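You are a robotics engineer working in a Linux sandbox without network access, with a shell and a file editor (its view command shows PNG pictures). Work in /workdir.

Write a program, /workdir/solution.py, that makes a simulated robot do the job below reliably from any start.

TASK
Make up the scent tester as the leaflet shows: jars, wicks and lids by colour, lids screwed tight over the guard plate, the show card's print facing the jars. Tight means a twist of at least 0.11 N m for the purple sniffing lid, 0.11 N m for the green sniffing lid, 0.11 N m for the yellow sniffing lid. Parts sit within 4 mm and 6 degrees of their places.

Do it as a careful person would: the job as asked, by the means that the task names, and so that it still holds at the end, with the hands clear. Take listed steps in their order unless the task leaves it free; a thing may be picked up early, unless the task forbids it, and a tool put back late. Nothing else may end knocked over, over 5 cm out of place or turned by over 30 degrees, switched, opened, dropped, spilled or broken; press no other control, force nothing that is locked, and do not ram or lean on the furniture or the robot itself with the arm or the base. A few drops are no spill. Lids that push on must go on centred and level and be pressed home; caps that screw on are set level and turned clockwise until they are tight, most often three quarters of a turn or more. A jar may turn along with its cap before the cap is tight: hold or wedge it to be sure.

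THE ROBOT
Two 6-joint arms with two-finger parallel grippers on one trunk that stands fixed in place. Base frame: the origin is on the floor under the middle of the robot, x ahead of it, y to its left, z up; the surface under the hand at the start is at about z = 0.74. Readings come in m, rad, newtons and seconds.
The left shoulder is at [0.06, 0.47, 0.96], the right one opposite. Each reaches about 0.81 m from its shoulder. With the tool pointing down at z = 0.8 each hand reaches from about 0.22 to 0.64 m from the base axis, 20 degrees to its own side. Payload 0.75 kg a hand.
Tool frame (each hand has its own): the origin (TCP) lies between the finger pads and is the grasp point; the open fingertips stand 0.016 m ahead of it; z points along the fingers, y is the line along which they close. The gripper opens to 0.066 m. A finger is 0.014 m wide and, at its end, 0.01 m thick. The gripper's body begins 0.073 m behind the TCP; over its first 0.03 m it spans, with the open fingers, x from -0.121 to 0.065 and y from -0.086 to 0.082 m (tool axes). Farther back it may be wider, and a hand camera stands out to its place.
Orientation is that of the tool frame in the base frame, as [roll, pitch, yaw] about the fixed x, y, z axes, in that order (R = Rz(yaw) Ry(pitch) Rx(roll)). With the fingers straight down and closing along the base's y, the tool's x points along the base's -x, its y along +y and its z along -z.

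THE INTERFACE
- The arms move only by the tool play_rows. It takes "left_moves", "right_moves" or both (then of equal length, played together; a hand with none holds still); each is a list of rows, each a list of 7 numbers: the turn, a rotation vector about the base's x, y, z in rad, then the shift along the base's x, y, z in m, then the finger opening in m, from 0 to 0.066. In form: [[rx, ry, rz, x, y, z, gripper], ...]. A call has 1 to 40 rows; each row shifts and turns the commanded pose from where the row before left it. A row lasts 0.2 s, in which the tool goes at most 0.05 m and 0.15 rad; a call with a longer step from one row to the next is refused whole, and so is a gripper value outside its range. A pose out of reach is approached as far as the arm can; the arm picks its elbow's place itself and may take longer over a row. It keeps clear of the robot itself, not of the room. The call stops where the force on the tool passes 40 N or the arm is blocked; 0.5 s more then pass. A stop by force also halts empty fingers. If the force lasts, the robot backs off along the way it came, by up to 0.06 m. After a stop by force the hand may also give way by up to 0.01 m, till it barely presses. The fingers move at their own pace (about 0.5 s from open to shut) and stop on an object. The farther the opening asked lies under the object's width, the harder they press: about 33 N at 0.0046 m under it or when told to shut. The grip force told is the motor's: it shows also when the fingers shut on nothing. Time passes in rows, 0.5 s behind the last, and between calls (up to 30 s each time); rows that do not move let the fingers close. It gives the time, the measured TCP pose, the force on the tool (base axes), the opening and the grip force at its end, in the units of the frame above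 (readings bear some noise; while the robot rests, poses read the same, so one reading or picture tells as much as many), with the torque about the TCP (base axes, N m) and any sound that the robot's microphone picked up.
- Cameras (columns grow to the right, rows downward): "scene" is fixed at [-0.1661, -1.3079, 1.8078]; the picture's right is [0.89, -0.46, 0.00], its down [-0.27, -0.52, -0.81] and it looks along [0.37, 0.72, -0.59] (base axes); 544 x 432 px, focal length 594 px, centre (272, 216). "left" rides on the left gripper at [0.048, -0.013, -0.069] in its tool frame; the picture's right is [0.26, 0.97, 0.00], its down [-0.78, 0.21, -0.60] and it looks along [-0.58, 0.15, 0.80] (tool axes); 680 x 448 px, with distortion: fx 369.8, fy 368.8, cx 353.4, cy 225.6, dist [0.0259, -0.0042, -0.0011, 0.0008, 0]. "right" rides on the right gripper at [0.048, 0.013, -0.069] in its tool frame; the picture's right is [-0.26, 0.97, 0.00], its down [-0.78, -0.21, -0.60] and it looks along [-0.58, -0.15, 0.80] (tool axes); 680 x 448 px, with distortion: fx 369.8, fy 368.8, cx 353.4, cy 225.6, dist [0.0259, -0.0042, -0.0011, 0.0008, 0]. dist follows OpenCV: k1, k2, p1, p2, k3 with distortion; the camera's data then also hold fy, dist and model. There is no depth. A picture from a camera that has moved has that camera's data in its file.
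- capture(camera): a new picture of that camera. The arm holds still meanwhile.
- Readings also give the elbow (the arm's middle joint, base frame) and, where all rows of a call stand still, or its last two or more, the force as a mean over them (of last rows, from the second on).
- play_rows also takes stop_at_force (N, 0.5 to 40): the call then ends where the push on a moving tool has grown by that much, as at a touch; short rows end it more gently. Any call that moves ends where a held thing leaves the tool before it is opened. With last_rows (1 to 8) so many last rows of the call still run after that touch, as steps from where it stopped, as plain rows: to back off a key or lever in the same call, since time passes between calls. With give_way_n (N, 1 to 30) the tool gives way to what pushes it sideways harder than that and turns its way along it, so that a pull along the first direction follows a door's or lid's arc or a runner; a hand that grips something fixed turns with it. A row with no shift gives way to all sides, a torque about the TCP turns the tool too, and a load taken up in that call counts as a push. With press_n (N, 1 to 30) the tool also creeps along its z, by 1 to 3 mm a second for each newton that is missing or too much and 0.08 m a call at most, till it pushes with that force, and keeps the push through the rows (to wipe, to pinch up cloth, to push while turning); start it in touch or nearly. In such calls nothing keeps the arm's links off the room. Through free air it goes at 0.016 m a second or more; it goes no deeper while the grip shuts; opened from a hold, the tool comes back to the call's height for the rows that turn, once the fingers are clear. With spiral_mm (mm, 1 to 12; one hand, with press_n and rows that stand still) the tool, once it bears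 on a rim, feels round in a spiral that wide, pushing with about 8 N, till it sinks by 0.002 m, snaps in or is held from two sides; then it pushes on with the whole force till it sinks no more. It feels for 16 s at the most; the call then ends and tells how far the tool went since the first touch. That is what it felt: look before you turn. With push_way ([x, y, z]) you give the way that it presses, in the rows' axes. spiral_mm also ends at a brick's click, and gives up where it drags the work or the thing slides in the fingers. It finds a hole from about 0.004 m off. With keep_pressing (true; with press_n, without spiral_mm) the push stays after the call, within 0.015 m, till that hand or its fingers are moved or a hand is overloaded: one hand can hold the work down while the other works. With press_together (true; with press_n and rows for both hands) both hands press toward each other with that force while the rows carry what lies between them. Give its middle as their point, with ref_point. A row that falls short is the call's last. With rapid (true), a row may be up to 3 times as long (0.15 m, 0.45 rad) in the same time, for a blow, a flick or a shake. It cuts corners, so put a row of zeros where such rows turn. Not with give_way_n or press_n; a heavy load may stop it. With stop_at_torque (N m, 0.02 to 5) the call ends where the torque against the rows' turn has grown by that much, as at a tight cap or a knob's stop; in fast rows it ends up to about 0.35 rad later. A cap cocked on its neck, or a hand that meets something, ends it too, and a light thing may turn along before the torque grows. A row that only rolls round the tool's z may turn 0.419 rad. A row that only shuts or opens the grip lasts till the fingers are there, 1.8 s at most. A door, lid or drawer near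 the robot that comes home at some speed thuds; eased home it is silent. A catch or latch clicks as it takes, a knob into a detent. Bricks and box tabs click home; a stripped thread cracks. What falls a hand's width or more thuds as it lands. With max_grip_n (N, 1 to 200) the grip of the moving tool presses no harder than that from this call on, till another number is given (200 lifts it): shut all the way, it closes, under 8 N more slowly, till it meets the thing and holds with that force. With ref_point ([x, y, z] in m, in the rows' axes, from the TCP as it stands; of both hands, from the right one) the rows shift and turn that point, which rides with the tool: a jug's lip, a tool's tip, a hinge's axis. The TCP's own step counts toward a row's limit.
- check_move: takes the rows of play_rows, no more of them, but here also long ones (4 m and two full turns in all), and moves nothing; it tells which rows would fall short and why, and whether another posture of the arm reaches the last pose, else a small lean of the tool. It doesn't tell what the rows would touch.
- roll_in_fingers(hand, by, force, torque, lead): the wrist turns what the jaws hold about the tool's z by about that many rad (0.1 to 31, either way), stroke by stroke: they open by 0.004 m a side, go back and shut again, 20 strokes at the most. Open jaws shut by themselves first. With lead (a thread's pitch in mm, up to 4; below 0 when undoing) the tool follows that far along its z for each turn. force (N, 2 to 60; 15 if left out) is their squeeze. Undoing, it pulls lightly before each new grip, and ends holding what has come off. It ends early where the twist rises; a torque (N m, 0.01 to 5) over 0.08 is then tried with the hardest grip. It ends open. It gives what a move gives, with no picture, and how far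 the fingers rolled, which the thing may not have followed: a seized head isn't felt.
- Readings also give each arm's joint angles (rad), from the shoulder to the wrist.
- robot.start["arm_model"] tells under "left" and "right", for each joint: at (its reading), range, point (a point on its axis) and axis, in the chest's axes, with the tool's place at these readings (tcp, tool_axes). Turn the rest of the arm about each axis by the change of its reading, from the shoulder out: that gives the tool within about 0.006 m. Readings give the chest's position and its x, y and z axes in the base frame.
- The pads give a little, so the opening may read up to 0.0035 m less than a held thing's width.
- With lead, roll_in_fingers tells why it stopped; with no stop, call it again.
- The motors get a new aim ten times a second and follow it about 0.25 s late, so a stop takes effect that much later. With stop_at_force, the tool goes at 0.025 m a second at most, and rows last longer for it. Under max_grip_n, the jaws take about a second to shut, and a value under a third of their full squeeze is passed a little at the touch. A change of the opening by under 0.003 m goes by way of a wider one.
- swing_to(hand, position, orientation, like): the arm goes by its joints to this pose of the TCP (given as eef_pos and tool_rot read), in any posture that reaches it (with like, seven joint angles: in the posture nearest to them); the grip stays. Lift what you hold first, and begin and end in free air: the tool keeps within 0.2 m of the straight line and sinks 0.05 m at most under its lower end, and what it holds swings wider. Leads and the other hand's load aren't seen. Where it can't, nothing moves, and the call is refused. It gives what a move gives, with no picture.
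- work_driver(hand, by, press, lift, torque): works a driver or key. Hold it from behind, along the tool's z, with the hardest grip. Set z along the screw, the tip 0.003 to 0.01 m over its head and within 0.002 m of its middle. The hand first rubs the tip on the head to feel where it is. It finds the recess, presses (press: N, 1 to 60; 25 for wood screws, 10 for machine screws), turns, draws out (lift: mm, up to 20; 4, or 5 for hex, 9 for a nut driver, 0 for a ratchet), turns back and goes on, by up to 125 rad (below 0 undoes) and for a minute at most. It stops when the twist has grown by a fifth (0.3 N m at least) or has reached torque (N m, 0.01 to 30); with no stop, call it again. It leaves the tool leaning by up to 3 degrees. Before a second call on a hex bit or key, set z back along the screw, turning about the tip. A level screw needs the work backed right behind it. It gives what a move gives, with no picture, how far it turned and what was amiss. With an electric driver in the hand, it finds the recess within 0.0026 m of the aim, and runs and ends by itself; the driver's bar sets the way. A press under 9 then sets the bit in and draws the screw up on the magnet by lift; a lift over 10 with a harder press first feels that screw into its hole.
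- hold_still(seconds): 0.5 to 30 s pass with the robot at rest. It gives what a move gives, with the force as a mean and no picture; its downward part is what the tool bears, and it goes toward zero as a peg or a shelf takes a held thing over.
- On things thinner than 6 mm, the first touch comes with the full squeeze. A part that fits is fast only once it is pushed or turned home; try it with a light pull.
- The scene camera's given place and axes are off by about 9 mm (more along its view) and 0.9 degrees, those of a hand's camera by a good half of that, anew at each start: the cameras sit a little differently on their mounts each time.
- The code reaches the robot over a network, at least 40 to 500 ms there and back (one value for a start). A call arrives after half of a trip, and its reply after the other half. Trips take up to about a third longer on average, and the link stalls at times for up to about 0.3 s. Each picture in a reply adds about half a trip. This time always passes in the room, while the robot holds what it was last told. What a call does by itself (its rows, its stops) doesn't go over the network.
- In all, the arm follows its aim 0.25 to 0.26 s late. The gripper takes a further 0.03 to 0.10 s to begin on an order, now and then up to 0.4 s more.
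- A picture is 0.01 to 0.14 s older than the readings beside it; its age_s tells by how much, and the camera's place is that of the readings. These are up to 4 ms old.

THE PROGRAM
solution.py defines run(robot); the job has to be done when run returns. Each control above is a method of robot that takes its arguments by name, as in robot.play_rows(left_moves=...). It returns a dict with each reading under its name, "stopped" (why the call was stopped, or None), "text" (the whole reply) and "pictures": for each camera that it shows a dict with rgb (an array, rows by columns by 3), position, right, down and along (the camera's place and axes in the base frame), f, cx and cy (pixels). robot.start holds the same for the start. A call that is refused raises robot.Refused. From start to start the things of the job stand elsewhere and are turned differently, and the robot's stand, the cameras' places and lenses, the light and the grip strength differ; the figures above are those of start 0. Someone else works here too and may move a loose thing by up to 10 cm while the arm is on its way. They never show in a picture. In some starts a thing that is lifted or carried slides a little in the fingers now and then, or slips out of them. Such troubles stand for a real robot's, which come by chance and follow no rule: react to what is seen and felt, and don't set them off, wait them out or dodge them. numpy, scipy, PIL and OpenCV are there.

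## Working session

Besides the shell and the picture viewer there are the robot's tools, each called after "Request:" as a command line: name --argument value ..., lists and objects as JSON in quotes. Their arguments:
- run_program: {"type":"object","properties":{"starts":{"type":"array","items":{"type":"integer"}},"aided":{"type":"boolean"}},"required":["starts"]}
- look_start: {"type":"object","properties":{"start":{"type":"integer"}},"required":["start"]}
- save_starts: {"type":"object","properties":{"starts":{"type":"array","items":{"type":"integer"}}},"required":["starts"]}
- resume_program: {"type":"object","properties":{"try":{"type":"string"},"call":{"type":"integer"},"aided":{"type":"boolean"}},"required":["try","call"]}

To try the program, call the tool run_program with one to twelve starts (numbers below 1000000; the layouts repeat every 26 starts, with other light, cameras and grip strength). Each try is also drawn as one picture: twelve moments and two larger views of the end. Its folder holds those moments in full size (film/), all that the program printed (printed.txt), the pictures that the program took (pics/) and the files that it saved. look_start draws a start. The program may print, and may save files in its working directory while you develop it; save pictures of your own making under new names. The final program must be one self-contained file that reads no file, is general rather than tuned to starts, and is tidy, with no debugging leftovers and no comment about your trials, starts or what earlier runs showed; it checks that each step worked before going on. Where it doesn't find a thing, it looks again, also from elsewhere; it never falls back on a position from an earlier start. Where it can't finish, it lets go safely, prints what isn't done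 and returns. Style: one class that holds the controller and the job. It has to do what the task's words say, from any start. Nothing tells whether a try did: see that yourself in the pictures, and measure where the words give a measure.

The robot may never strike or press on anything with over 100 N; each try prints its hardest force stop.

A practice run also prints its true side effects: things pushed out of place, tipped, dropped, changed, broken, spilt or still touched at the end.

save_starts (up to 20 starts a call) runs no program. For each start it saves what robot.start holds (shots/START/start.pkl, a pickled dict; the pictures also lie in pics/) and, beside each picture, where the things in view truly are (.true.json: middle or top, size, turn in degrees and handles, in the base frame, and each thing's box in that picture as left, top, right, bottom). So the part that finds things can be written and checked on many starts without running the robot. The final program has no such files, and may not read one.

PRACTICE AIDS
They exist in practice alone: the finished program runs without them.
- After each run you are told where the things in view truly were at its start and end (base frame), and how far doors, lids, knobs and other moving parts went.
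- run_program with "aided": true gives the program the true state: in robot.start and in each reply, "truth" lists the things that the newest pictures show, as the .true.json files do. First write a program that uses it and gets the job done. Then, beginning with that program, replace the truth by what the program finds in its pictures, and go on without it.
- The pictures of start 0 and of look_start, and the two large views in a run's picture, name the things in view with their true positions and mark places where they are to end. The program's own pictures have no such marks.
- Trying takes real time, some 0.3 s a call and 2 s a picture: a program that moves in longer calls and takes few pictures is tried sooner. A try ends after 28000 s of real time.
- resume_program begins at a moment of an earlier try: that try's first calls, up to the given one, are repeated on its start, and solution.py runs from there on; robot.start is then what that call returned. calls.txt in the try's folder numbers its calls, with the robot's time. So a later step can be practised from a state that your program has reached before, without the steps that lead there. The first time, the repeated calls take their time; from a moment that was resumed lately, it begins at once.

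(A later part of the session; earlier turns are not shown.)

```bash
cd /workdir/dev; wc -l src/*.py hooks.py rv.py; cat src/a_geom.py src/b_shapes.py
```

```text
  175 src/a_geom.py
  270 src/b_shapes.py
   96 src/c_pictures.py
  156 src/d_arms.py
  267 src/e_seeing.py
   98 src/f_calib.py
  162 src/g_plan.py
  266 src/h_handle.py
   82 hooks.py
   42 rv.py
 1614 total
"""Makes up the scent tester: jars, wicks, guard plate, lids and show card.

Both arms first calibrate themselves on the tester base. Every part is then found, picked,
measured in the fingers, set in its place and checked by the two hand cameras.
Lengths are in metres, angles in radians, poses are 4 x 4 matrices in the base frame.
"""
from functools import lru_cache, partial
from itertools import product
from types import SimpleNamespace as Record

import cv2
import numpy as np
from scipy.ndimage import gaussian_filter1d
from scipy.spatial import ConvexHull, cKDTree
from scipy.spatial.transform import Rotation

MM = 0.001
DEG = np.pi / 180
TABLE = 0.74
HANDS = ("left", "right")
OTHER = {"left": "right", "right": "left"}
OPEN = 0.066
BACK_OFF = 0.05     # the straight way of the tool to a thing and from it
HOVER = 0.008       # how far over its place a thing is lined up
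DETOUR = 2.0        # the cost of a change of grasp on a thing's way
FULL_GRIP = 200     # N; no limit
LID_GRIP = 12       # N; the fingers slip on a tight lid well before its thread is harmed
TIGHT = 0.25        # N m at the wrist: the 0.11 that is asked, the wrist's own friction and a margin
UP = np.array([0.0, 0.0, 1.0])
inv = np.linalg.inv
norm = np.linalg.norm


# ---------------------------------------------------------------- poses

def shift(x=0.0, y=0.0, z=0.0):
    """Translation; like turn, it takes arrays and then gives a stack of poses."""
    xyz = np.stack(np.broadcast_arrays(x, y, z), -1)
    pose = np.tile(np.eye(4), xyz.shape[:-1] + (1, 1))
    pose[..., :3, 3] = xyz
    return pose


def turn(axis, angle):
    i, j = {"x": (1, 2), "y": (2, 0), "z": (0, 1)}[axis]
    pose = np.tile(np.eye(4), np.shape(angle) + (1, 1))
    pose[..., i, i] = pose[..., j, j] = np.cos(angle)
    pose[..., j, i] = np.sin(angle)
    pose[..., i, j] = -np.sin(angle)
    return pose


def motion(step):
    """Pose from a rotation vector and a translation."""
    pose = shift(*np.moveaxis(step[..., 3:], -1, 0))
    pose[..., :3, :3] = Rotation.from_rotvec(step[..., :3].reshape(-1, 3)).as_matrix().reshape(*step.shape[:-1], 3, 3)
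    return pose


def as_step(pose):
    vector = Rotation.from_matrix(pose[..., :3, :3].reshape(-1, 3, 3)).as_rotvec().reshape(*pose.shape[:-2], 3)
    return np.concatenate([vector, pose[..., :3, 3]], -1)


def difference(goal, pose):
    """Turn and shift, in base axes, that lead from pose to goal."""
    step = as_step(goal @ inv(pose))
    step[..., 3:] = goal[..., :3, 3] - pose[..., :3, 3]
    return step


def apply(pose, points):
    return np.asarray(points) @ np.swapaxes(pose[..., :3, :3], -1, -2) + pose[..., None, :3, 3]


def heading(pose):
    return np.arctan2(-pose[0, 1], pose[1, 1])


def footing(pose, height=None):
    """The upright frame at a pose's origin, or at another height."""
    return shift(*pose[:2, 3], pose[2, 3] if height is None else height) @ turn("z", heading(pose))


def about(point, pose):
    """A motion that is carried out about a point, in base axes."""
    return shift(*point) @ pose @ shift(*-np.asarray(point))


def grid(*axes):
    return [a.ravel() for a in np.meshgrid(*axes, indexing="ij")]


def pointing_down(azimuth, tilt):
    """Tool orientation with the camera looking along azimuth and the fingers tilted that way."""
    return turn("z", azimuth) @ turn("y", np.pi - np.asarray(tilt))


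def backed_off(tool, distance=BACK_OFF):
    """The tool drawn back from its work, half along its fingers and half upward."""
    way = UP - tool[..., :3, 2]
    return shift(*np.moveaxis(distance * way / norm(way, axis=-1, keepdims=True), -1, 0)) @ tool


# ---------------------------------------------------------------- the arms

SIDE = {"left": 1.0, "right": -1.0}
UPPER_ARM, ELBOW_BEND = np.hypot(0.3, 0.06), np.arctan2(0.06, 0.3)
FOREARM, HAND_LENGTH = 0.3, 0.1997
JOINT_LOW = np.array([-2.0, -1.6, ELBOW_BEND + 0.38, -2.0, 0.25, -2.9])
JOINT_HIGH = np.array([2.0, 1.15, 2.7, 2.0, 2.1, 2.9])
JOINT_EASE = np.array([1.2, 1.5, 3, 5, 5.5, 5.5]) * 1e-3  # smaller moves need less lead
JOINT_STILL = np.array([1.2, 4, 3, 2, 1.5, 4]) * 1e-3     # moves too small to be worth making
JOINT_STRIDE = np.array([8, 4, 8, 12, 15, 20]) * 1e-3     # the size of an easy correction
CALIBRATION_SPREAD = np.array([0.01] * 3 + [0.005] * 3 + [0.04] * 6 + [0.02] * 3 + [0.007] * 3)
SIGHTING_NOISE = np.array([0.002] * 3 + [0.0003] * 3)


def shoulder(hand):
    return shift(0.06, 0.47 * SIDE[hand], 0.96)


def forward(hand, joints):
    """Tool pose relative to the shoulder."""
    q, s = np.moveaxis(joints, -1, 0), -SIDE[hand]
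    return (turn("z", s * q[0]) @ turn("y", q[1] + ELBOW_BEND) @ shift(z=UPPER_ARM)
            @ turn("y", q[2] - ELBOW_BEND) @ shift(z=FOREARM) @ turn("z", s * q[3])
            @ turn("y", q[4]) @ turn("z", s * q[5]) @ shift(z=HAND_LENGTH))


def inverse(hand, pose):
    """Joints for a tool pose relative to the shoulder; out of reach, the elbow comes out straight."""
    s = -SIDE[hand]
    x, y, z = np.moveaxis(pose[..., :3, 3] - HAND_LENGTH * pose[..., :3, 2], -1, 0)
    cosine = (x * x + y * y + z * z - UPPER_ARM ** 2 - FOREARM ** 2) / (2 * UPPER_ARM * FOREARM)
    elbow, waist = np.arccos(np.clip(cosine, -1, 1)), np.arctan2(y, x)
    lean = np.arctan2(np.hypot(x, y), z) - np.arctan2(FOREARM * np.sin(elbow), UPPER_ARM + FOREARM * np.cos(elbow))
    wrist = turn("y", -lean - elbow) @ turn("z", -waist) @ pose
    return np.stack([s * waist, lean - ELBOW_BEND, elbow + ELBOW_BEND,
                     s * np.arctan2(wrist[..., 1, 2], wrist[..., 0, 2]), np.arccos(np.clip(wrist[..., 2, 2], -1, 1)),
                     s * np.arctan2(wrist[..., 2, 1], -wrist[..., 2, 0])], -1)


def lags(joints):
    """How far the joints rest from their aims: by a sag, and by friction's play either way of it."""
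    _, lean, elbow, _, wrist, _ = joints
    load = UPPER_ARM * np.sin(lean + ELBOW_BEND) + FOREARM * np.sin(lean + elbow) + 0.06 * np.sin(lean + elbow + wrist)
    return np.array([[0.5, 61.5 * load - 5, 6.5, -0.5, 1.5, 0.5], [3, 32.5 * load + 5, 5, 2.5, 4.5, 5]]) * 1e-3


def aimed(mount, orientation, target, distance):
    """Tool pose in which the camera sees a target at a distance, just clear of the fingertips."""
    sight = mount @ turn("x", 0.2) @ shift(z=distance)
    return shift(*target) @ shift(*np.moveaxis(-(orientation @ sight)[..., :3, 3], -1, 0)) @ orientation


def joint_margin(joints):
    return np.minimum(joints - JOINT_LOW, JOINT_HIGH - joints).min(-1)


def azimuth_from(hand, point):
    return np.arctan2(*(point - shoulder(hand)[:3, 3])[1::-1])


def read_tool(reply, hand):
    pose = shift(*reply[hand + "_eef_pos"])
    pose[:3, :3] = Rotation.from_euler("xyz", reply[hand + "_tool_rot"]).as_matrix()
    return pose


def read_camera(picture):
    pose = shift(*picture["position"])
    axes = np.array([picture["right"], picture["down"], picture["along"]]).T
    pose[:3, :3] = Rotation.from_matrix(axes).as_matrix()
    return pose


# ---------------------------------------------------------------- shapes (sizes in mm, origin under the middle)

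COLOURS = ("purple", "green", "yellow")
POCKET_X = dict(zip(COLOURS, (-66, 0, 66)))
POCKET_Y, POCKET_FLOOR, BASE_TOP = -10, 11.7, 28
SLOT_Y, SLOT_FLOOR = 58, 12
JAR_SHOULDER, JAR_TOP, JAR_BORE = 43, 60.8, 11.4
RIM = POCKET_FLOOR + JAR_TOP
THREAD_START, THREAD_END, THREAD_PITCH = 66.7, 61, 2.8
CARD_IN_HOLDER = 6
ROUND = 24      # the symmetry that stands for a round thing


def ring(half_x, half_y, z, corner=0.0, middle=(0, 0)):
    """Counter-clockwise corners of a rounded rectangle."""
    arc = np.linspace(0, np.pi / 2, 8 if corner > 5 else 3 if corner else 1)
    points = [(middle[0] + sx * (half_x - corner) + corner * np.cos(a + k * np.pi / 2),
               middle[1] + sy * (half_y - corner) + corner * np.sin(a + k * np.pi / 2), z)
              for k, (sx, sy) in enumerate([(1, 1), (-1, 1), (-1, -1), (1, -1)]) for a in arc]
    return np.array(points) * MM


def block(half_x, half_y, low, high, corner=0.0, bevel=0.0, place=np.eye(4)):
    """An upright rounded box or cylinder, with its corners and bounding planes."""
    inner = max(corner - bevel, 0.0)
    corners = apply(place, np.vstack([ring(half_x, half_y, z, corner) for z in (low + bevel, high - bevel)]
                                     + [ring(half_x - bevel, half_y - bevel, z, inner) for z in (low, high)]))
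    corners = np.unique(corners.round(7), axis=0)
    hull = ConvexHull(corners)
    return Record(corners=corners, hull=hull, planes=np.unique(hull.equations.round(5), axis=0), corner=corner * MM,
                  frame=inv(place @ shift(z=(low + high) / 2 * MM)), half=np.array([half_x, half_y, (high - low) / 2]) * MM)


def edge(start, end, inward, front, back, colour, piece=0):
    """Samples of an edge that shows to an eye before the plane front and behind the plane back.

    Its colour, or else the brighter side, lies inward."""
    length = norm(end - start)
    count = int(length / 0.003) + 1 if length > 0.0015 else 0
    return [(start + (end - start) * (k + 0.5) / count, (end - start) / length, inward, front, back, colour, piece)
            for k in range(count)]


def outline(pieces, colour):
    samples = []
    for index, piece in enumerate(pieces):
        hull = piece.hull
        for face, (corners, neighbours) in enumerate(zip(hull.simplices, hull.neighbors)):
            for k, other in enumerate(neighbours):
                front, back = hull.equations[[face, other], :3]
                if front @ back < 0.9999:
                    samples += edge(*hull.points[np.delete(corners, k)], -front - back, front, back, colour, index)
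    return samples


def border(points, colour, inside=True, slopes=(-9, 9), piece=0):
    """Edges of a level ring; each shows while the eye lies outward of it by a slope within slopes."""
    samples = []
    for start, end in zip(points, np.roll(points, -1, 0)):
        outward = np.cross(end - start, UP) / max(norm(end - start), 1e-9)
        samples += edge(start, end, -outward if inside else outward,
                        outward - slopes[0] * UP, outward - slopes[1] * UP, colour, piece)
    return samples


def probes(colour, weight, xs, ys, zs):
    """Points that should (weight above 0) or should not show a colour."""
    return colour, weight, np.stack(grid(xs, ys, zs), -1) * MM


def filling(pieces, colour):
    """Probes just under the surface of a plainly coloured thing."""
    points = []
    for piece in pieces:
        half, corner = piece.half / MM - 2, max(piece.corner / MM - 2, 0)
        points += [apply(inv(piece.frame), ring(*half[:2], z, corner)[::4 if corner > 5 else 1]) for z in (-half[2], 0, half[2])]
    return [(colour, 1.0, np.vstack(points))]


def shape(pieces, edges=(), fill=(), symmetry=1, cell=8, face=None):
    """symmetry: how many turns about z look alike; cell: the step of a coarse search; face: the printed side."""
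    names = ("point", "tangent", "inward", "front", "back", "colour", "piece")
    edges = Record(**{name: np.array(column) for name, column in zip(names, zip(*edges))})
    corners = np.vstack([piece.corners for piece in pieces])
    return Record(pieces=pieces, edges=edges, fill=fill, symmetry=symmetry, cell=cell * MM, face=face, corners=corners,
                  alike=turn("z", np.arange(symmetry) * 2 * np.pi / symmetry))


def base_shape():
    rim = ring(99, 65, BASE_TOP)
    edges = border(rim, "pale", slopes=(-9, 0)) + border(ring(98.5, 64.5, BASE_TOP), "bright", slopes=(0.3, 9))
    edges += border(ring(82, 3.05, BASE_TOP, middle=(0, SLOT_Y)), "bright", False, (0.9, 9))
    edges += border(ring(81, 2, 26.4, middle=(0, SLOT_Y)), "bright", False, (-9, 0.3))
    fill = [probes("pale", 1.5, (-90, -33, 33, 90), (-35, 5, 45), [BASE_TOP]),
            probes("pale", -0.4, (-70, 0, 70), (-95, 95), [14]), probes("pale", -0.4, (-125, 125), (-40, 0, 40), [14])]
    for colour, x in POCKET_X.items():
        middle = (x, POCKET_Y)
        edges += border(ring(27, 9, BASE_TOP, middle=(x, -53)), colour)
        edges += border(ring(22.5, 22.5, BASE_TOP, middle=middle), "bright", False, (1.2, 9))
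        edges += border(ring(20.6, 20.6, 25.8, middle=middle), "bright", False, (0.05, 0.6))
        edges += border(ring(20.6, 20.6, 25.8, middle=middle), "bright", False, (-9, -0.25))
        edges += border(ring(20.6, 20.6, POCKET_FLOOR, middle=middle), "bright", True, (-2, -0.25))
        fill.append(probes(colour, 1.0, (x - 21, x - 7, x + 7, x + 21), (-57, -49), [BASE_TOP]))
    return shape([block(99, 65, 0, BASE_TOP)], edges, fill)


def jar_shape(colour):
    pieces = [block(20, 20, 0, JAR_SHOULDER, 1.6, 0.5), block(14.7, 14.7, JAR_SHOULDER, JAR_TOP, 14.7, 0.3)]
    bore = border(ring(JAR_BORE, JAR_BORE, JAR_TOP, JAR_BORE), "plain", False, piece=1)
    return shape(pieces, outline(pieces, colour) + bore, filling(pieces, colour), 4, 7)


def round_shape(colour, radius, height, bevel):
    pieces = [block(radius, radius, 0, height, radius, bevel)]
    return shape(pieces, outline(pieces, colour), filling(pieces, colour), ROUND, 4)


def plate_shape():
    edges = border(ring(95, 24.5, 14), "plain")
    for x in POCKET_X.values():
        edges += border(ring(16, 16, 14, 16, (x, 0)), "plain", False)
    fill = [probes("grey", 1.0, (-89, -42, -24, 24, 42, 89), (-18, 0, 18), [14]),
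            probes("grey", -0.5, (-70, -62, -4, 4, 62, 70), (-4, 4), [14]),
            probes("grey", -0.3, (-80, -40, 0, 40, 80), (-32, 32), [14]), probes("grey", -0.2, (-103, 103), (-12, 12), [14])]
    return shape([block(95, 24.5, 0, 14)], edges, fill, 2)


def card_shape():
    """The print faces -y."""
    edges = []
    for side, colour in ((-1, "teal"), (1, "plain")):
        corners = np.array([(-80, 0, 0), (80, 0, 0), (80, 0, 110), (-80, 0, 110)]) * MM + (0, side * 1.5 * MM, 0)
        normal = np.array([0.0, side, 0.0])
        for start, end in zip(corners, np.roll(corners, -1, 0)):
            edges += edge(start, end, (0, side * 1.5 * MM, 55 * MM) - (start + end) / 2, normal, -normal, colour)
    fill = [probes("teal", 1.0, (-75, -40, 0, 40, 75), [0], (25, 50, 105)),
            probes("teal", -0.3, (-87, 87), [0], (30, 65, 100)), probes("teal", -0.3, (-60, 0, 60), [0], (10, 117))]
    return shape([block(80, 1.5, 0, 110)], edges, fill, face=np.array([0, -1.0, 0]))


def leaflet_shape():
    """A board that leans back, toward +y, from its foot."""
    lean = turn("x", -30 * DEG)
    along = (-205, -195, -180, -100, 0, 100, 180, 195, 205)
    colour, weight, face = probes("pale", 1.0, along, [0], (8, 16, 26))
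    fill = [(colour, weight, apply(lean, face)), probes("table", 1.0, along, (-6, -14), [0]),
            probes("table", 0.3, (-218, 218), (-6, 3), [0])]
    pieces = [block(210, 1.5, 0, 305, place=lean)]
    return shape(pieces, outline(pieces, "plain"), fill)


def neighbour_shape():
    """The room that the next work place takes up, toward +y: its goods and its own leaflet."""
    return shape([block(300, 200, 0, 65, place=shift(y=0.2)),
                  block(1.5, 200, 0, 305, place=shift(0.18, 0.25) @ turn("y", 30 * DEG))])


# Cuts through a finger: z, half width, inner and outer face beyond half the opening.
FINGER = [(17, 6, 0.3, 2.7), (-41, 22, 5, 24), (-47, 28, 5, 24.5), (-52, 30, 6, 25), (-72, 24, 7, 25)]
# Boxes of the gripper's body as x, y and z ranges: rail, camera, spare camera, its stalk, wrist.
BODY = [(-38, 30, -78, 78, -108, -72), (28, 65, -26, 26, -96, -68), (-121, -76, -33, 33, -138, -94),
        (-76, -25, -20, 20, -138, -112), (-34, 30, -36, 36, -225, -108)]


def finger_corners(opening):
    cuts = [[np.array([(sx * width, side * (opening / 2 / MM + y), z) for sx in (-1, 1) for y in faces]) * MM
             for z, width, *faces in FINGER] for side in (-1, 1)]
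    return [np.vstack(pair) for finger in cuts for pair in zip(finger, finger[1:])]


def body_corners():
    return [np.stack(grid(box[0:2], box[2:4], box[4:6]), -1) * MM for box in BODY]


@lru_cache(maxsize=None)
def hand_points(opening):
    """Points all over the hand, each with the room that it needs beyond its own place."""
    cuts = [[np.interp(-z, [-cut[0] for cut in FINGER], column) for column in zip(*FINGER)]
            for z in (17, 8, -3, -15, -28, -41, -52, -70)]
    points = [(sx * width, side * (opening / 2 / MM + y), z, max(0, -z / 20))
              for z, width, *faces in cuts for y in faces for sx in (-1, 0, 1) for side in (-1, 1)]
    for box in BODY:
        axes = [np.linspace(low, high, int((high - low) / 26) + 2) for low, high in zip(box[::2], box[1::2])]
        points += list(zip(*grid(*axes, [6])))
    return np.array(points) * MM


def clearance(points, pose, pieces):
    """Distance of points from a thing, below 0 inside it."""
    distance = np.inf
    for piece in pieces:
        local = abs(apply(piece.frame @ inv(pose), points)) - piece.half
        flat = local[..., :2] + piece.corner
        side = norm(np.maximum(flat, 0), axis=-1) + np.minimum(flat.max(-1), 0) - piece.corner
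        outside = np.hypot(np.maximum(side, 0), np.maximum(local[..., 2], 0))
        distance = np.minimum(distance, outside + np.minimum(np.maximum(side, local[..., 2]), 0))
    return distance


def pierces(eye, points, piece, limit):
    """Which rays from the eye, followed up to limit times the way to their points, cut a piece."""
    start = piece.planes[:, :3] @ eye + piece.planes[:, 3] + 0.0003
    closing = (eye - points) @ piece.planes[:, :3].T
    cut = start / np.where(abs(closing) < 1e-9, 1e-9, closing)
    enter = np.where(closing > -1e-9, cut, 0).max(1)
    return np.maximum(enter, 0) < np.where(closing <= -1e-9, cut, limit).min(1, initial=limit)


# ---------------------------------------------------------------- the things and the ways to hold them

PINCH = 11 * MM     # how far ahead of the TCP the pads bear
TILTS = np.arange(-30, 53, 7.5) * DEG


def grasps(form, xs, y, z, azimuths, width, opening, cost=0.0, skews=(0,), stiffness=5):
    """Tool poses, in a thing's frame, that pinch it at a place.

    Grasps of one family are the same but for the thing's symmetry, or for a skew of the fingers
    that the thing gives in to when it is lifted."""
    copy, x, azimuth, tilt, skew = grid(range(form.symmetry), xs, azimuths, TILTS, skews)
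    lift = 3 * abs(np.sin(tilt)) + (opening / 2 - 4) * abs(np.sin(skew * DEG)) * (z < 12)
    place = form.alike[copy] @ shift(x * MM, y * MM, z * MM) @ turn("z", azimuth * DEG)
    hand = pointing_down(0, tilt) @ shift(z=-PINCH)
    return dict(pick=shift(z=lift * MM) @ place @ turn("x", skew * DEG) @ hand, held=shift(z=lift * MM) @ place @ hand,
                family=np.c_[x, 0 * x + y, 0 * x + z, azimuth, tilt], square=skew == 0,
                cost=cost + (tilt / 0.55) ** 2 + (x / 60) ** 2 + (skew / stiffness) ** 2,
                width=np.full(len(x), width * MM), opening=np.full(len(x), opening * MM))


def make_things():
    """All things by name; the parts stand in the order of the leaflet."""
    things = {}

    def add(name, colour, form, holds=(), home=(0, 0, 0), meets=0, let_go=None, rests=(np.eye(4),)):
        """home: where a part ends on the base; meets, let_go: its height as it first touches there, and as it is let go.

        rests: the ways in which it may lie on the table."""
        sets = [grasps(form, *hold) for hold in holds]
        table = Record(**{key: np.concatenate([one[key] for one in sets]) for key in sets[0]}) if sets else None
        if sets:
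            table.family = np.unique(table.family, axis=0, return_inverse=True)[1].ravel()
        let_go = let_go or home[2]
        things[name] = Record(name=name, kind=name.split()[-1], colour=colour, shape=form, grasps=table, rests=rests,
                              home=shift(*np.array(home) * MM), drop=(let_go - home[2]) * MM, guide=(meets - let_go) * MM,
                              pose=None, seat=None, turned=0.0, tight=False)

    def toppled(radius, height):
        return np.eye(4), shift(z=radius * MM) @ turn("y", np.pi / 2) @ shift(z=-height / 2 * MM)
    add("base", "pale", base_shape())
    add("leaflet", "pale", leaflet_shape())
    add("holder", "wood", shape([block(90, 30, 0, 6), block(86, 9, 6, 24)]))
    for hand in HANDS:
        add(hand + " neighbour", "any", neighbour_shape())
    for colour, x in POCKET_X.items():
        add(colour + " jar", colour, jar_shape(colour), [([0], 0, 29, [0], 40, 54), ([0], 0, 52, range(0, 90, 15), 29.4, 46, 2.5)],
            (x, POCKET_Y, POCKET_FLOOR), BASE_TOP, rests=toppled(20, JAR_TOP))
    for colour, x in POCKET_X.items():
        add(colour + " wick", colour, round_shape(colour, 9.5, 42.4, 1), [([0], 0, 37, [0], 19, 36)],
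            (x, POCKET_Y, 27.2), RIM, RIM - 27, toppled(9.5, 42.4))
    add("plate", "grey", plate_shape(),
        [(range(-45, 46, 15), 0, 9.5, [0], 49, 64), ((-66, 0, 66), 20.2, 9, (0, 180), 8.5, 19, 1.0, range(-30, 31, 5), 25)],
        (0, POCKET_Y, 45), RIM - 9.6)
    for colour, x in POCKET_X.items():
        add(colour + " lid", colour, round_shape(colour, 19.3, 15.8, 0.3), [([0], 0, 9.5, [0], 39, 54)],
            (x, POCKET_Y, THREAD_END), RIM, THREAD_START)
    add("card", "teal", card_shape(), [(range(-66, 67, 22), 0, 94, (0, 180), 3, 24, 0.0, range(-12, 13, 3))],
        (0, SLOT_Y, SLOT_FLOOR), BASE_TOP, rests=[shift(z=CARD_IN_HOLDER * MM)])
    return things
```

```bash
cd /workdir/dev; cat src/c_pictures.py src/d_arms.py
```

```text
# ---------------------------------------------------------------- pictures

# Hue range, saturation range and the width in pixels of print or glare that is closed over.
PALETTE = {"purple": (235, 300, 0.22, 1, 7), "green": (80, 145, 0.2, 1, 7), "yellow": (38, 65, 0.42, 1, 7),
           "teal": (148, 205, 0.14, 1, 13), "table": (15, 42, 0.17, 0.42, 1),
           "grey": (0, 360, 0, 0.15, 1), "pale": (0, 360, 0, 0.17, 7)}

# The weights of red, green and blue that tell a colour from grey, even under glare.
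TINTS = {"purple": (0.3, -1, 0.7), "green": (-0.6, 1, -0.4), "yellow": (0.3, 0.7, -1), "teal": (-1, 0.5, 0.5)}

# How far a fit may turn and shift a thing, about and along its x, y and z.
UNCALIBRATED = np.array([0.06, 0.06, 0.1, 0.01, 0.01, 0.015])
ON_TABLE = np.array([0.002, 0.002, 0.3, 0.01, 0.01, 0.0003])
IN_HOLDER = np.array([0.03, 0.002, 0.1, 0.005, 0.005, 0.0005])
NEAR = np.array([0.005, 0.005, 0.1, 0.004, 0.004, 0.001])
OTHER_EYE = np.array([0.01, 0.01, 0.02, 0.003, 0.003, 0.003])
RELEASED = np.array([0.08, 0.08, 0.08, 0.002, 0.002, 0.004])
ON_THREAD = np.array([0.03, 0.03, 0.01, 0.0005, 0.0005, 0.003])
IN_FINGERS = np.array([0.02, 0.1, 0.02, 0.003, 0.001, 0.003])


def project(view, points):
    """Pixels of points given in the camera's frame."""
    depth = np.maximum(points[..., 2], 0.005)
    u, v = np.clip(points[..., 0] / depth, -4, 4), np.clip(points[..., 1] / depth, -4, 4)
    k1, k2, p1, p2 = view.distortion[:4]
    r2 = np.minimum(u * u + v * v, 2.0)
    radial = 1 + k1 * r2 + k2 * r2 * r2
    return np.stack([u * radial + 2 * p1 * u * v + p2 * (r2 + 2 * u * u),
                     v * radial + p1 * (r2 + 2 * v * v) + 2 * p2 * u * v], -1) * view.focal + view.centre


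def pixels_of(view, pose, points):
    return project(view, apply(inv(view.camera) @ pose, points))


def sample(image, pixels, order=cv2.INTER_LINEAR):
    """The image at pixels of any array shape, 0 outside it."""
    flat = pixels.reshape(-1, 2).astype(np.float32)
    padded = np.vstack([flat, np.zeros((-len(flat) % 512 + 512, 2), np.float32)]).reshape(-1, 512, 2)
    values = cv2.remap(image, padded, None, order)
    return values.reshape(-1, *image.shape[2:])[:len(flat)].reshape(*pixels.shape[:-1], *image.shape[2:])


def silhouette(view, solids, margin=0):
    """Mask of convex solids, each given as a pose and its corners."""
    mask = np.zeros(view.rgb.shape[:2], np.uint8)
    for pose, corners in solids:
        points = apply(inv(view.camera) @ pose, corners)
        if points[:, 2].max() > 0.01:
            cv2.fillConvexPoly(mask, cv2.convexHull(project(view, points).round().astype(np.int32)), 1)
    return cv2.dilate(mask, np.ones((2 * margin + 1,) * 2)) > 0


def colour_maps(rgb):
    hue, saturation, value = cv2.split(cv2.cvtColor(cv2.GaussianBlur(rgb, (0, 0), 0.8), cv2.COLOR_RGB2HSV))
    maps = {}
    for name, (hue_low, hue_high, low, high, gap) in PALETTE.items():
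        mask = (hue >= hue_low) & (hue <= hue_high) & (saturation >= low) & (saturation <= high)
        mask &= value > {"pale": 75, "grey": 45}.get(name, 12)
        mask = cv2.morphologyEx(mask.astype(np.uint8), cv2.MORPH_OPEN, np.ones((3, 3)))
        maps[name] = cv2.morphologyEx(mask * np.uint8(255), cv2.MORPH_CLOSE, np.ones((gap, gap)))
    return maps


def trace_edges(view, points, tangents, inwards, colours, reach):
    """Looks across each predicted edge sample (camera frame) for the edge itself.

    Gives the found pixel, the inward normal in the picture and whether an edge was found."""
    pixels = project(view, points)
    along = project(view, points + 1e-4 * tangents) - pixels
    along /= norm(along, axis=1, keepdims=True) + 1e-12
    normals = along[:, ::-1] * (1, -1)
    normals *= np.sign(((project(view, points + 1e-4 * inwards) - pixels) * normals).sum(1, keepdims=True))
    steps = np.arange(-reach - 3, reach + 3.1, 0.5)
    line = pixels[:, None] + steps[:, None] * normals[:, None]
    profile = sum(sample(view.rgb, line + k * along[:, None], cv2.INTER_CUBIC) for k in (-1.2, 0, 1.2)) / 3
    slope = 2 * gaussian_filter1d(profile, 1.6, axis=1, order=1)
    strength = norm(slope, axis=2)
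    fitting = np.where((colours == "bright")[:, None], slope.sum(2) > 0, 1.0)
    for colour in set(colours) & set(view.maps):
        rows = colours == colour
        shown = sample(view.maps[colour], line[rows]) / 255
        fitting[rows] = np.roll(shown, -5, 1) - np.roll(shown, 5, 1)
        if colour in TINTS and reach <= 4:
            tint = profile[rows] @ TINTS[colour] / (profile[rows].mean(2) + 10)
            fitting[rows] += np.roll(tint, -4, 1) - np.roll(tint, 4, 1) > 0.06
    peaks = (strength >= np.roll(strength, 1, 1)) & (strength > np.roll(strength, -1, 1)) & (strength > 2.5)
    merit = peaks * (abs(steps) <= reach) * (fitting > 0.4) * np.sqrt(strength) * np.exp(-(steps / reach) ** 2)
    best, rows = merit.argmax(1).clip(1, len(steps) - 2), np.arange(len(points))
    before, top, after = (strength[rows, best + k] for k in (-1, 0, 1))
    offset = steps[best] + 0.25 * (before - after) / np.minimum(before - 2 * top + after, -1e-6)
    found = pixels + offset[:, None] * normals
    return found, normals, (merit[rows, best] > 0) & (sample(view.open, found) > 0.9)


class ScentTester:
    """The controller of the two arms and the job that they do. A hitch in any step raises RuntimeError."""

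    def __init__(self, robot):
        self.robot = robot
        self.reply = robot.start
        self.things = make_things()
        self.parts = [thing for thing in self.things.values() if thing.grasps]
        self.base = self.things["base"]
        self.arms = {}
        for hand in HANDS:
            tool = read_tool(robot.start, hand)
            joints = inverse(hand, inv(shoulder(hand)) @ tool)
            mount = inv(tool) @ read_camera(robot.start["pictures"][hand])
            self.arms[hand] = Record(joints=joints, aim=joints, sag=np.zeros(6), width=OPEN, opening=OPEN,
                                     given_mount=mount, mount=mount, root=shoulder(hand), offsets=np.zeros(6),
                                     white=np.full(3, 170.0), calibrated=False, held=None, grip=None, gripped=0.0)

    # ------------------------------------------------------------ moving

    def take_over(self):
        """Commands each arm to the pose that it reads, so that its aim is known from then on."""
        start = self.robot.start
        for hand in HANDS:
            self.note(self.robot.swing_to(hand=hand, position=start[hand + "_eef_pos"], orientation=start[hand + "_tool_rot"],
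                                          like=start[hand + "_joint angles"]))

    def tool(self, hand, joints=None):
        """Where the tool truly is at these joint readings."""
        arm = self.arms[hand]
        return arm.root @ forward(hand, (arm.joints if joints is None else joints) + arm.offsets)

    def joints_for(self, hand, pose):
        arm = self.arms[hand]
        return inverse(hand, inv(arm.root) @ pose) - arm.offsets

    def note(self, reply):
        self.reply = reply
        for hand, arm in self.arms.items():
            arm.joints = inverse(hand, inv(shoulder(hand)) @ read_tool(reply, hand))
            arm.opening = reply[hand + "_opening"]
            if arm.held:
                arm.held.pose = self.tool(hand) @ arm.grip

    def play(self, hand, aims, rest=2, **options):
        """Commands a row of joint aims."""
        arm = self.arms[hand]
        poses = forward(hand, np.array([arm.aim, *aims]))
        rows = []
        for step in difference(poses[1:], poses[:-1]) if len(aims) else []:
            count = int(max(norm(step[:3]) / 0.145, norm(step[3:]) / 0.048)) + 1
            rows += [[*(step / count).tolist(), arm.width]] * count
        rows += [[0.0] * 6 + [arm.width]] * rest
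        for first in range(0, len(rows), 40):
            self.note(self.robot.play_rows(**{hand + "_moves": rows[first:first + 40]}, **options))
            if self.reply["stopped"]:
                arm.aim = arm.joints
                raise RuntimeError(f"the {hand} arm was stopped: {self.reply['stopped']}")
        if len(aims):
            arm.aim = aims[-1]
        if arm.held and arm.opening < arm.gripped - min(0.008, arm.gripped / 2):
            raise RuntimeError(f"the {arm.held.name} has slipped from the fingers")

    def follow(self, hand, waypoints, pace=0.04, free=True):
        """Moves through joint waypoints, aiming past each by the joints' friction.

        In free air, a share of the error that is left is put down to the arm's own sag."""
        arm = self.arms[hand]
        aims, last = [], arm.joints
        sag, play = lags(last)
        lead = np.clip((arm.aim + arm.sag + sag - last) / play, -1, 1) * (0.5, 0.7, 0.5, 0.5, 0.5, 0.5)
        for joints in np.clip(waypoints, JOINT_LOW - 0.12, JOINT_HIGH + 0.12):
            change = joints - last
            lead = np.where(abs(change) > 1e-4, np.tanh(change / JOINT_EASE), lead)
            step = difference(*forward(hand, np.array([joints, last])))
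            count = int(max(norm(step[3:]), 0.3 * norm(step[:3]), 0.2 * abs(change).max()) / pace) + 1
            for target in np.linspace(last, joints, count + 1)[1:]:
                sag, play = lags(target)
                aims.append(target + lead * play - sag - arm.sag)
            last = joints
        self.play(hand, aims)
        if free:
            arm.sag = np.clip(arm.sag + 0.3 * (arm.joints - last), -0.015, 0.015)

    def correction(self, hand, goal, point):
        """Joints that bring a point of the tool to its place at goal, sparing joints that need hardly move."""
        joints = self.arms[hand].joints
        weight = 1 / np.array([0.01, 0.01, 0.005, 0.0003, 0.0003, 0.001])
        target, probe = goal @ shift(*point), np.vstack([np.zeros(6), 1e-5 * np.eye(6)])
        scale = JOINT_STRIDE * max(1.0, abs(self.joints_for(hand, goal) - joints).max() / 0.01)
        free, change = np.ones(6, bool), np.zeros(6)
        for sweep in range(5):
            errors = difference(target, self.tool(hand, joints + change + probe) @ shift(*point)) * weight
            slope = (errors[0] - errors[1:]).T / 1e-5 * free
            change = change + np.linalg.solve(slope.T @ slope + np.diag(scale ** -2.0), slope.T @ errors[0] - change / scale ** 2)
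            if sweep in (2, 3):
                free &= abs(change) > JOINT_STILL
                change = change * free
        return joints + change

    def error(self, hand, goal, point=(0, 0, 0)):
        return difference(goal @ shift(*point), self.tool(hand) @ shift(*point))

    def settle(self, hand, goal, point, tolerance, height=2.5 * MM, tries=4):
        """Brings a point of the tool to its place at goal, by as many corrections as it takes."""
        for _ in range(tries):
            error = self.error(hand, goal, point)
            if (norm(error[3:5]) < tolerance and abs(error[5]) < height
                    and norm(error[:2]) < 25 * tolerance and abs(error[2]) < 10 * tolerance):
                break
            self.follow(hand, [self.correction(hand, goal, point)], pace=0.015)
        if norm(self.error(hand, goal, point)[3:]) > 0.008:
            raise RuntimeError(f"the {hand} hand doesn't get to where it should")

    def slide(self, hand, goal, pace=0.012, free=True):
        """Moves the tool to goal on a straight line."""
        start = self.tool(hand)
        count = int(norm(goal[:3, 3] - start[:3, 3]) / 0.015) + 1
        steps = difference(goal, start) * np.linspace(0, 1, count + 1)[1:, None]
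        poses = motion(steps) @ start
        poses[:, :3, 3] = start[:3, 3] + steps[:, 3:]
        self.follow(hand, self.joints_for(hand, poses), pace, free)

    def relax(self, hand):
        """Takes back whatever push the arm's aim puts on the things that it touches."""
        arm = self.arms[hand]
        self.play(hand, [arm.joints - lags(arm.joints)[0] - arm.sag], rest=1)

    def fingers(self, hand, width, force=FULL_GRIP):
        self.arms[hand].width = width
        self.play(hand, [], rest=2 if force == FULL_GRIP else 5, max_grip_n=force)

    def travel(self, hand, goal):
        """Moves through free air to a tool pose, over whatever is in the way."""
        arm = self.arms[hand]
        end = np.clip(self.joints_for(hand, goal), JOINT_LOW - 0.07, JOINT_HIGH + 0.07)
        ends, points, ways = self.tool(hand, np.array([arm.joints, end])), self.moving_points(hand), []
        for height in (0, 0.85, 0.88, 0.92, 0.96, 1.0, 1.05):
            rise = height - ends[:, 2, 3]
            raised = np.clip(self.joints_for(hand, shift(z=rise) @ ends), JOINT_LOW, JOINT_HIGH)[rise > 0.005]
            way = np.array([arm.joints, *raised, end])
            samples = np.vstack([np.linspace(a, b, int(abs(b - a).max() / 0.05) + 2) for a, b in zip(way, way[1:])])
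            gaps = self.gaps(self.tool(hand, samples), points, arm.held, self.hand_cloud(OTHER[hand]))
            shortfall = (np.minimum(gaps[[0, -1]].min(0) - MM, 0.025) - gaps.min(0)).max()
            ways.append((shortfall, way))
            if shortfall <= 0:
                break
        way = min(ways, key=lambda entry: entry[0])[1]
        self.follow(hand, np.repeat(way[1:], 2, 0), pace=0.03 if arm.held else 0.04)

    def park(self, hand):
        goal = shift(0.25, 0.42 * SIDE[hand], 1.02) @ pointing_down(0, 0)
        if norm(self.error(hand, goal)[3:]) > 0.05:
            self.travel(hand, goal)
```

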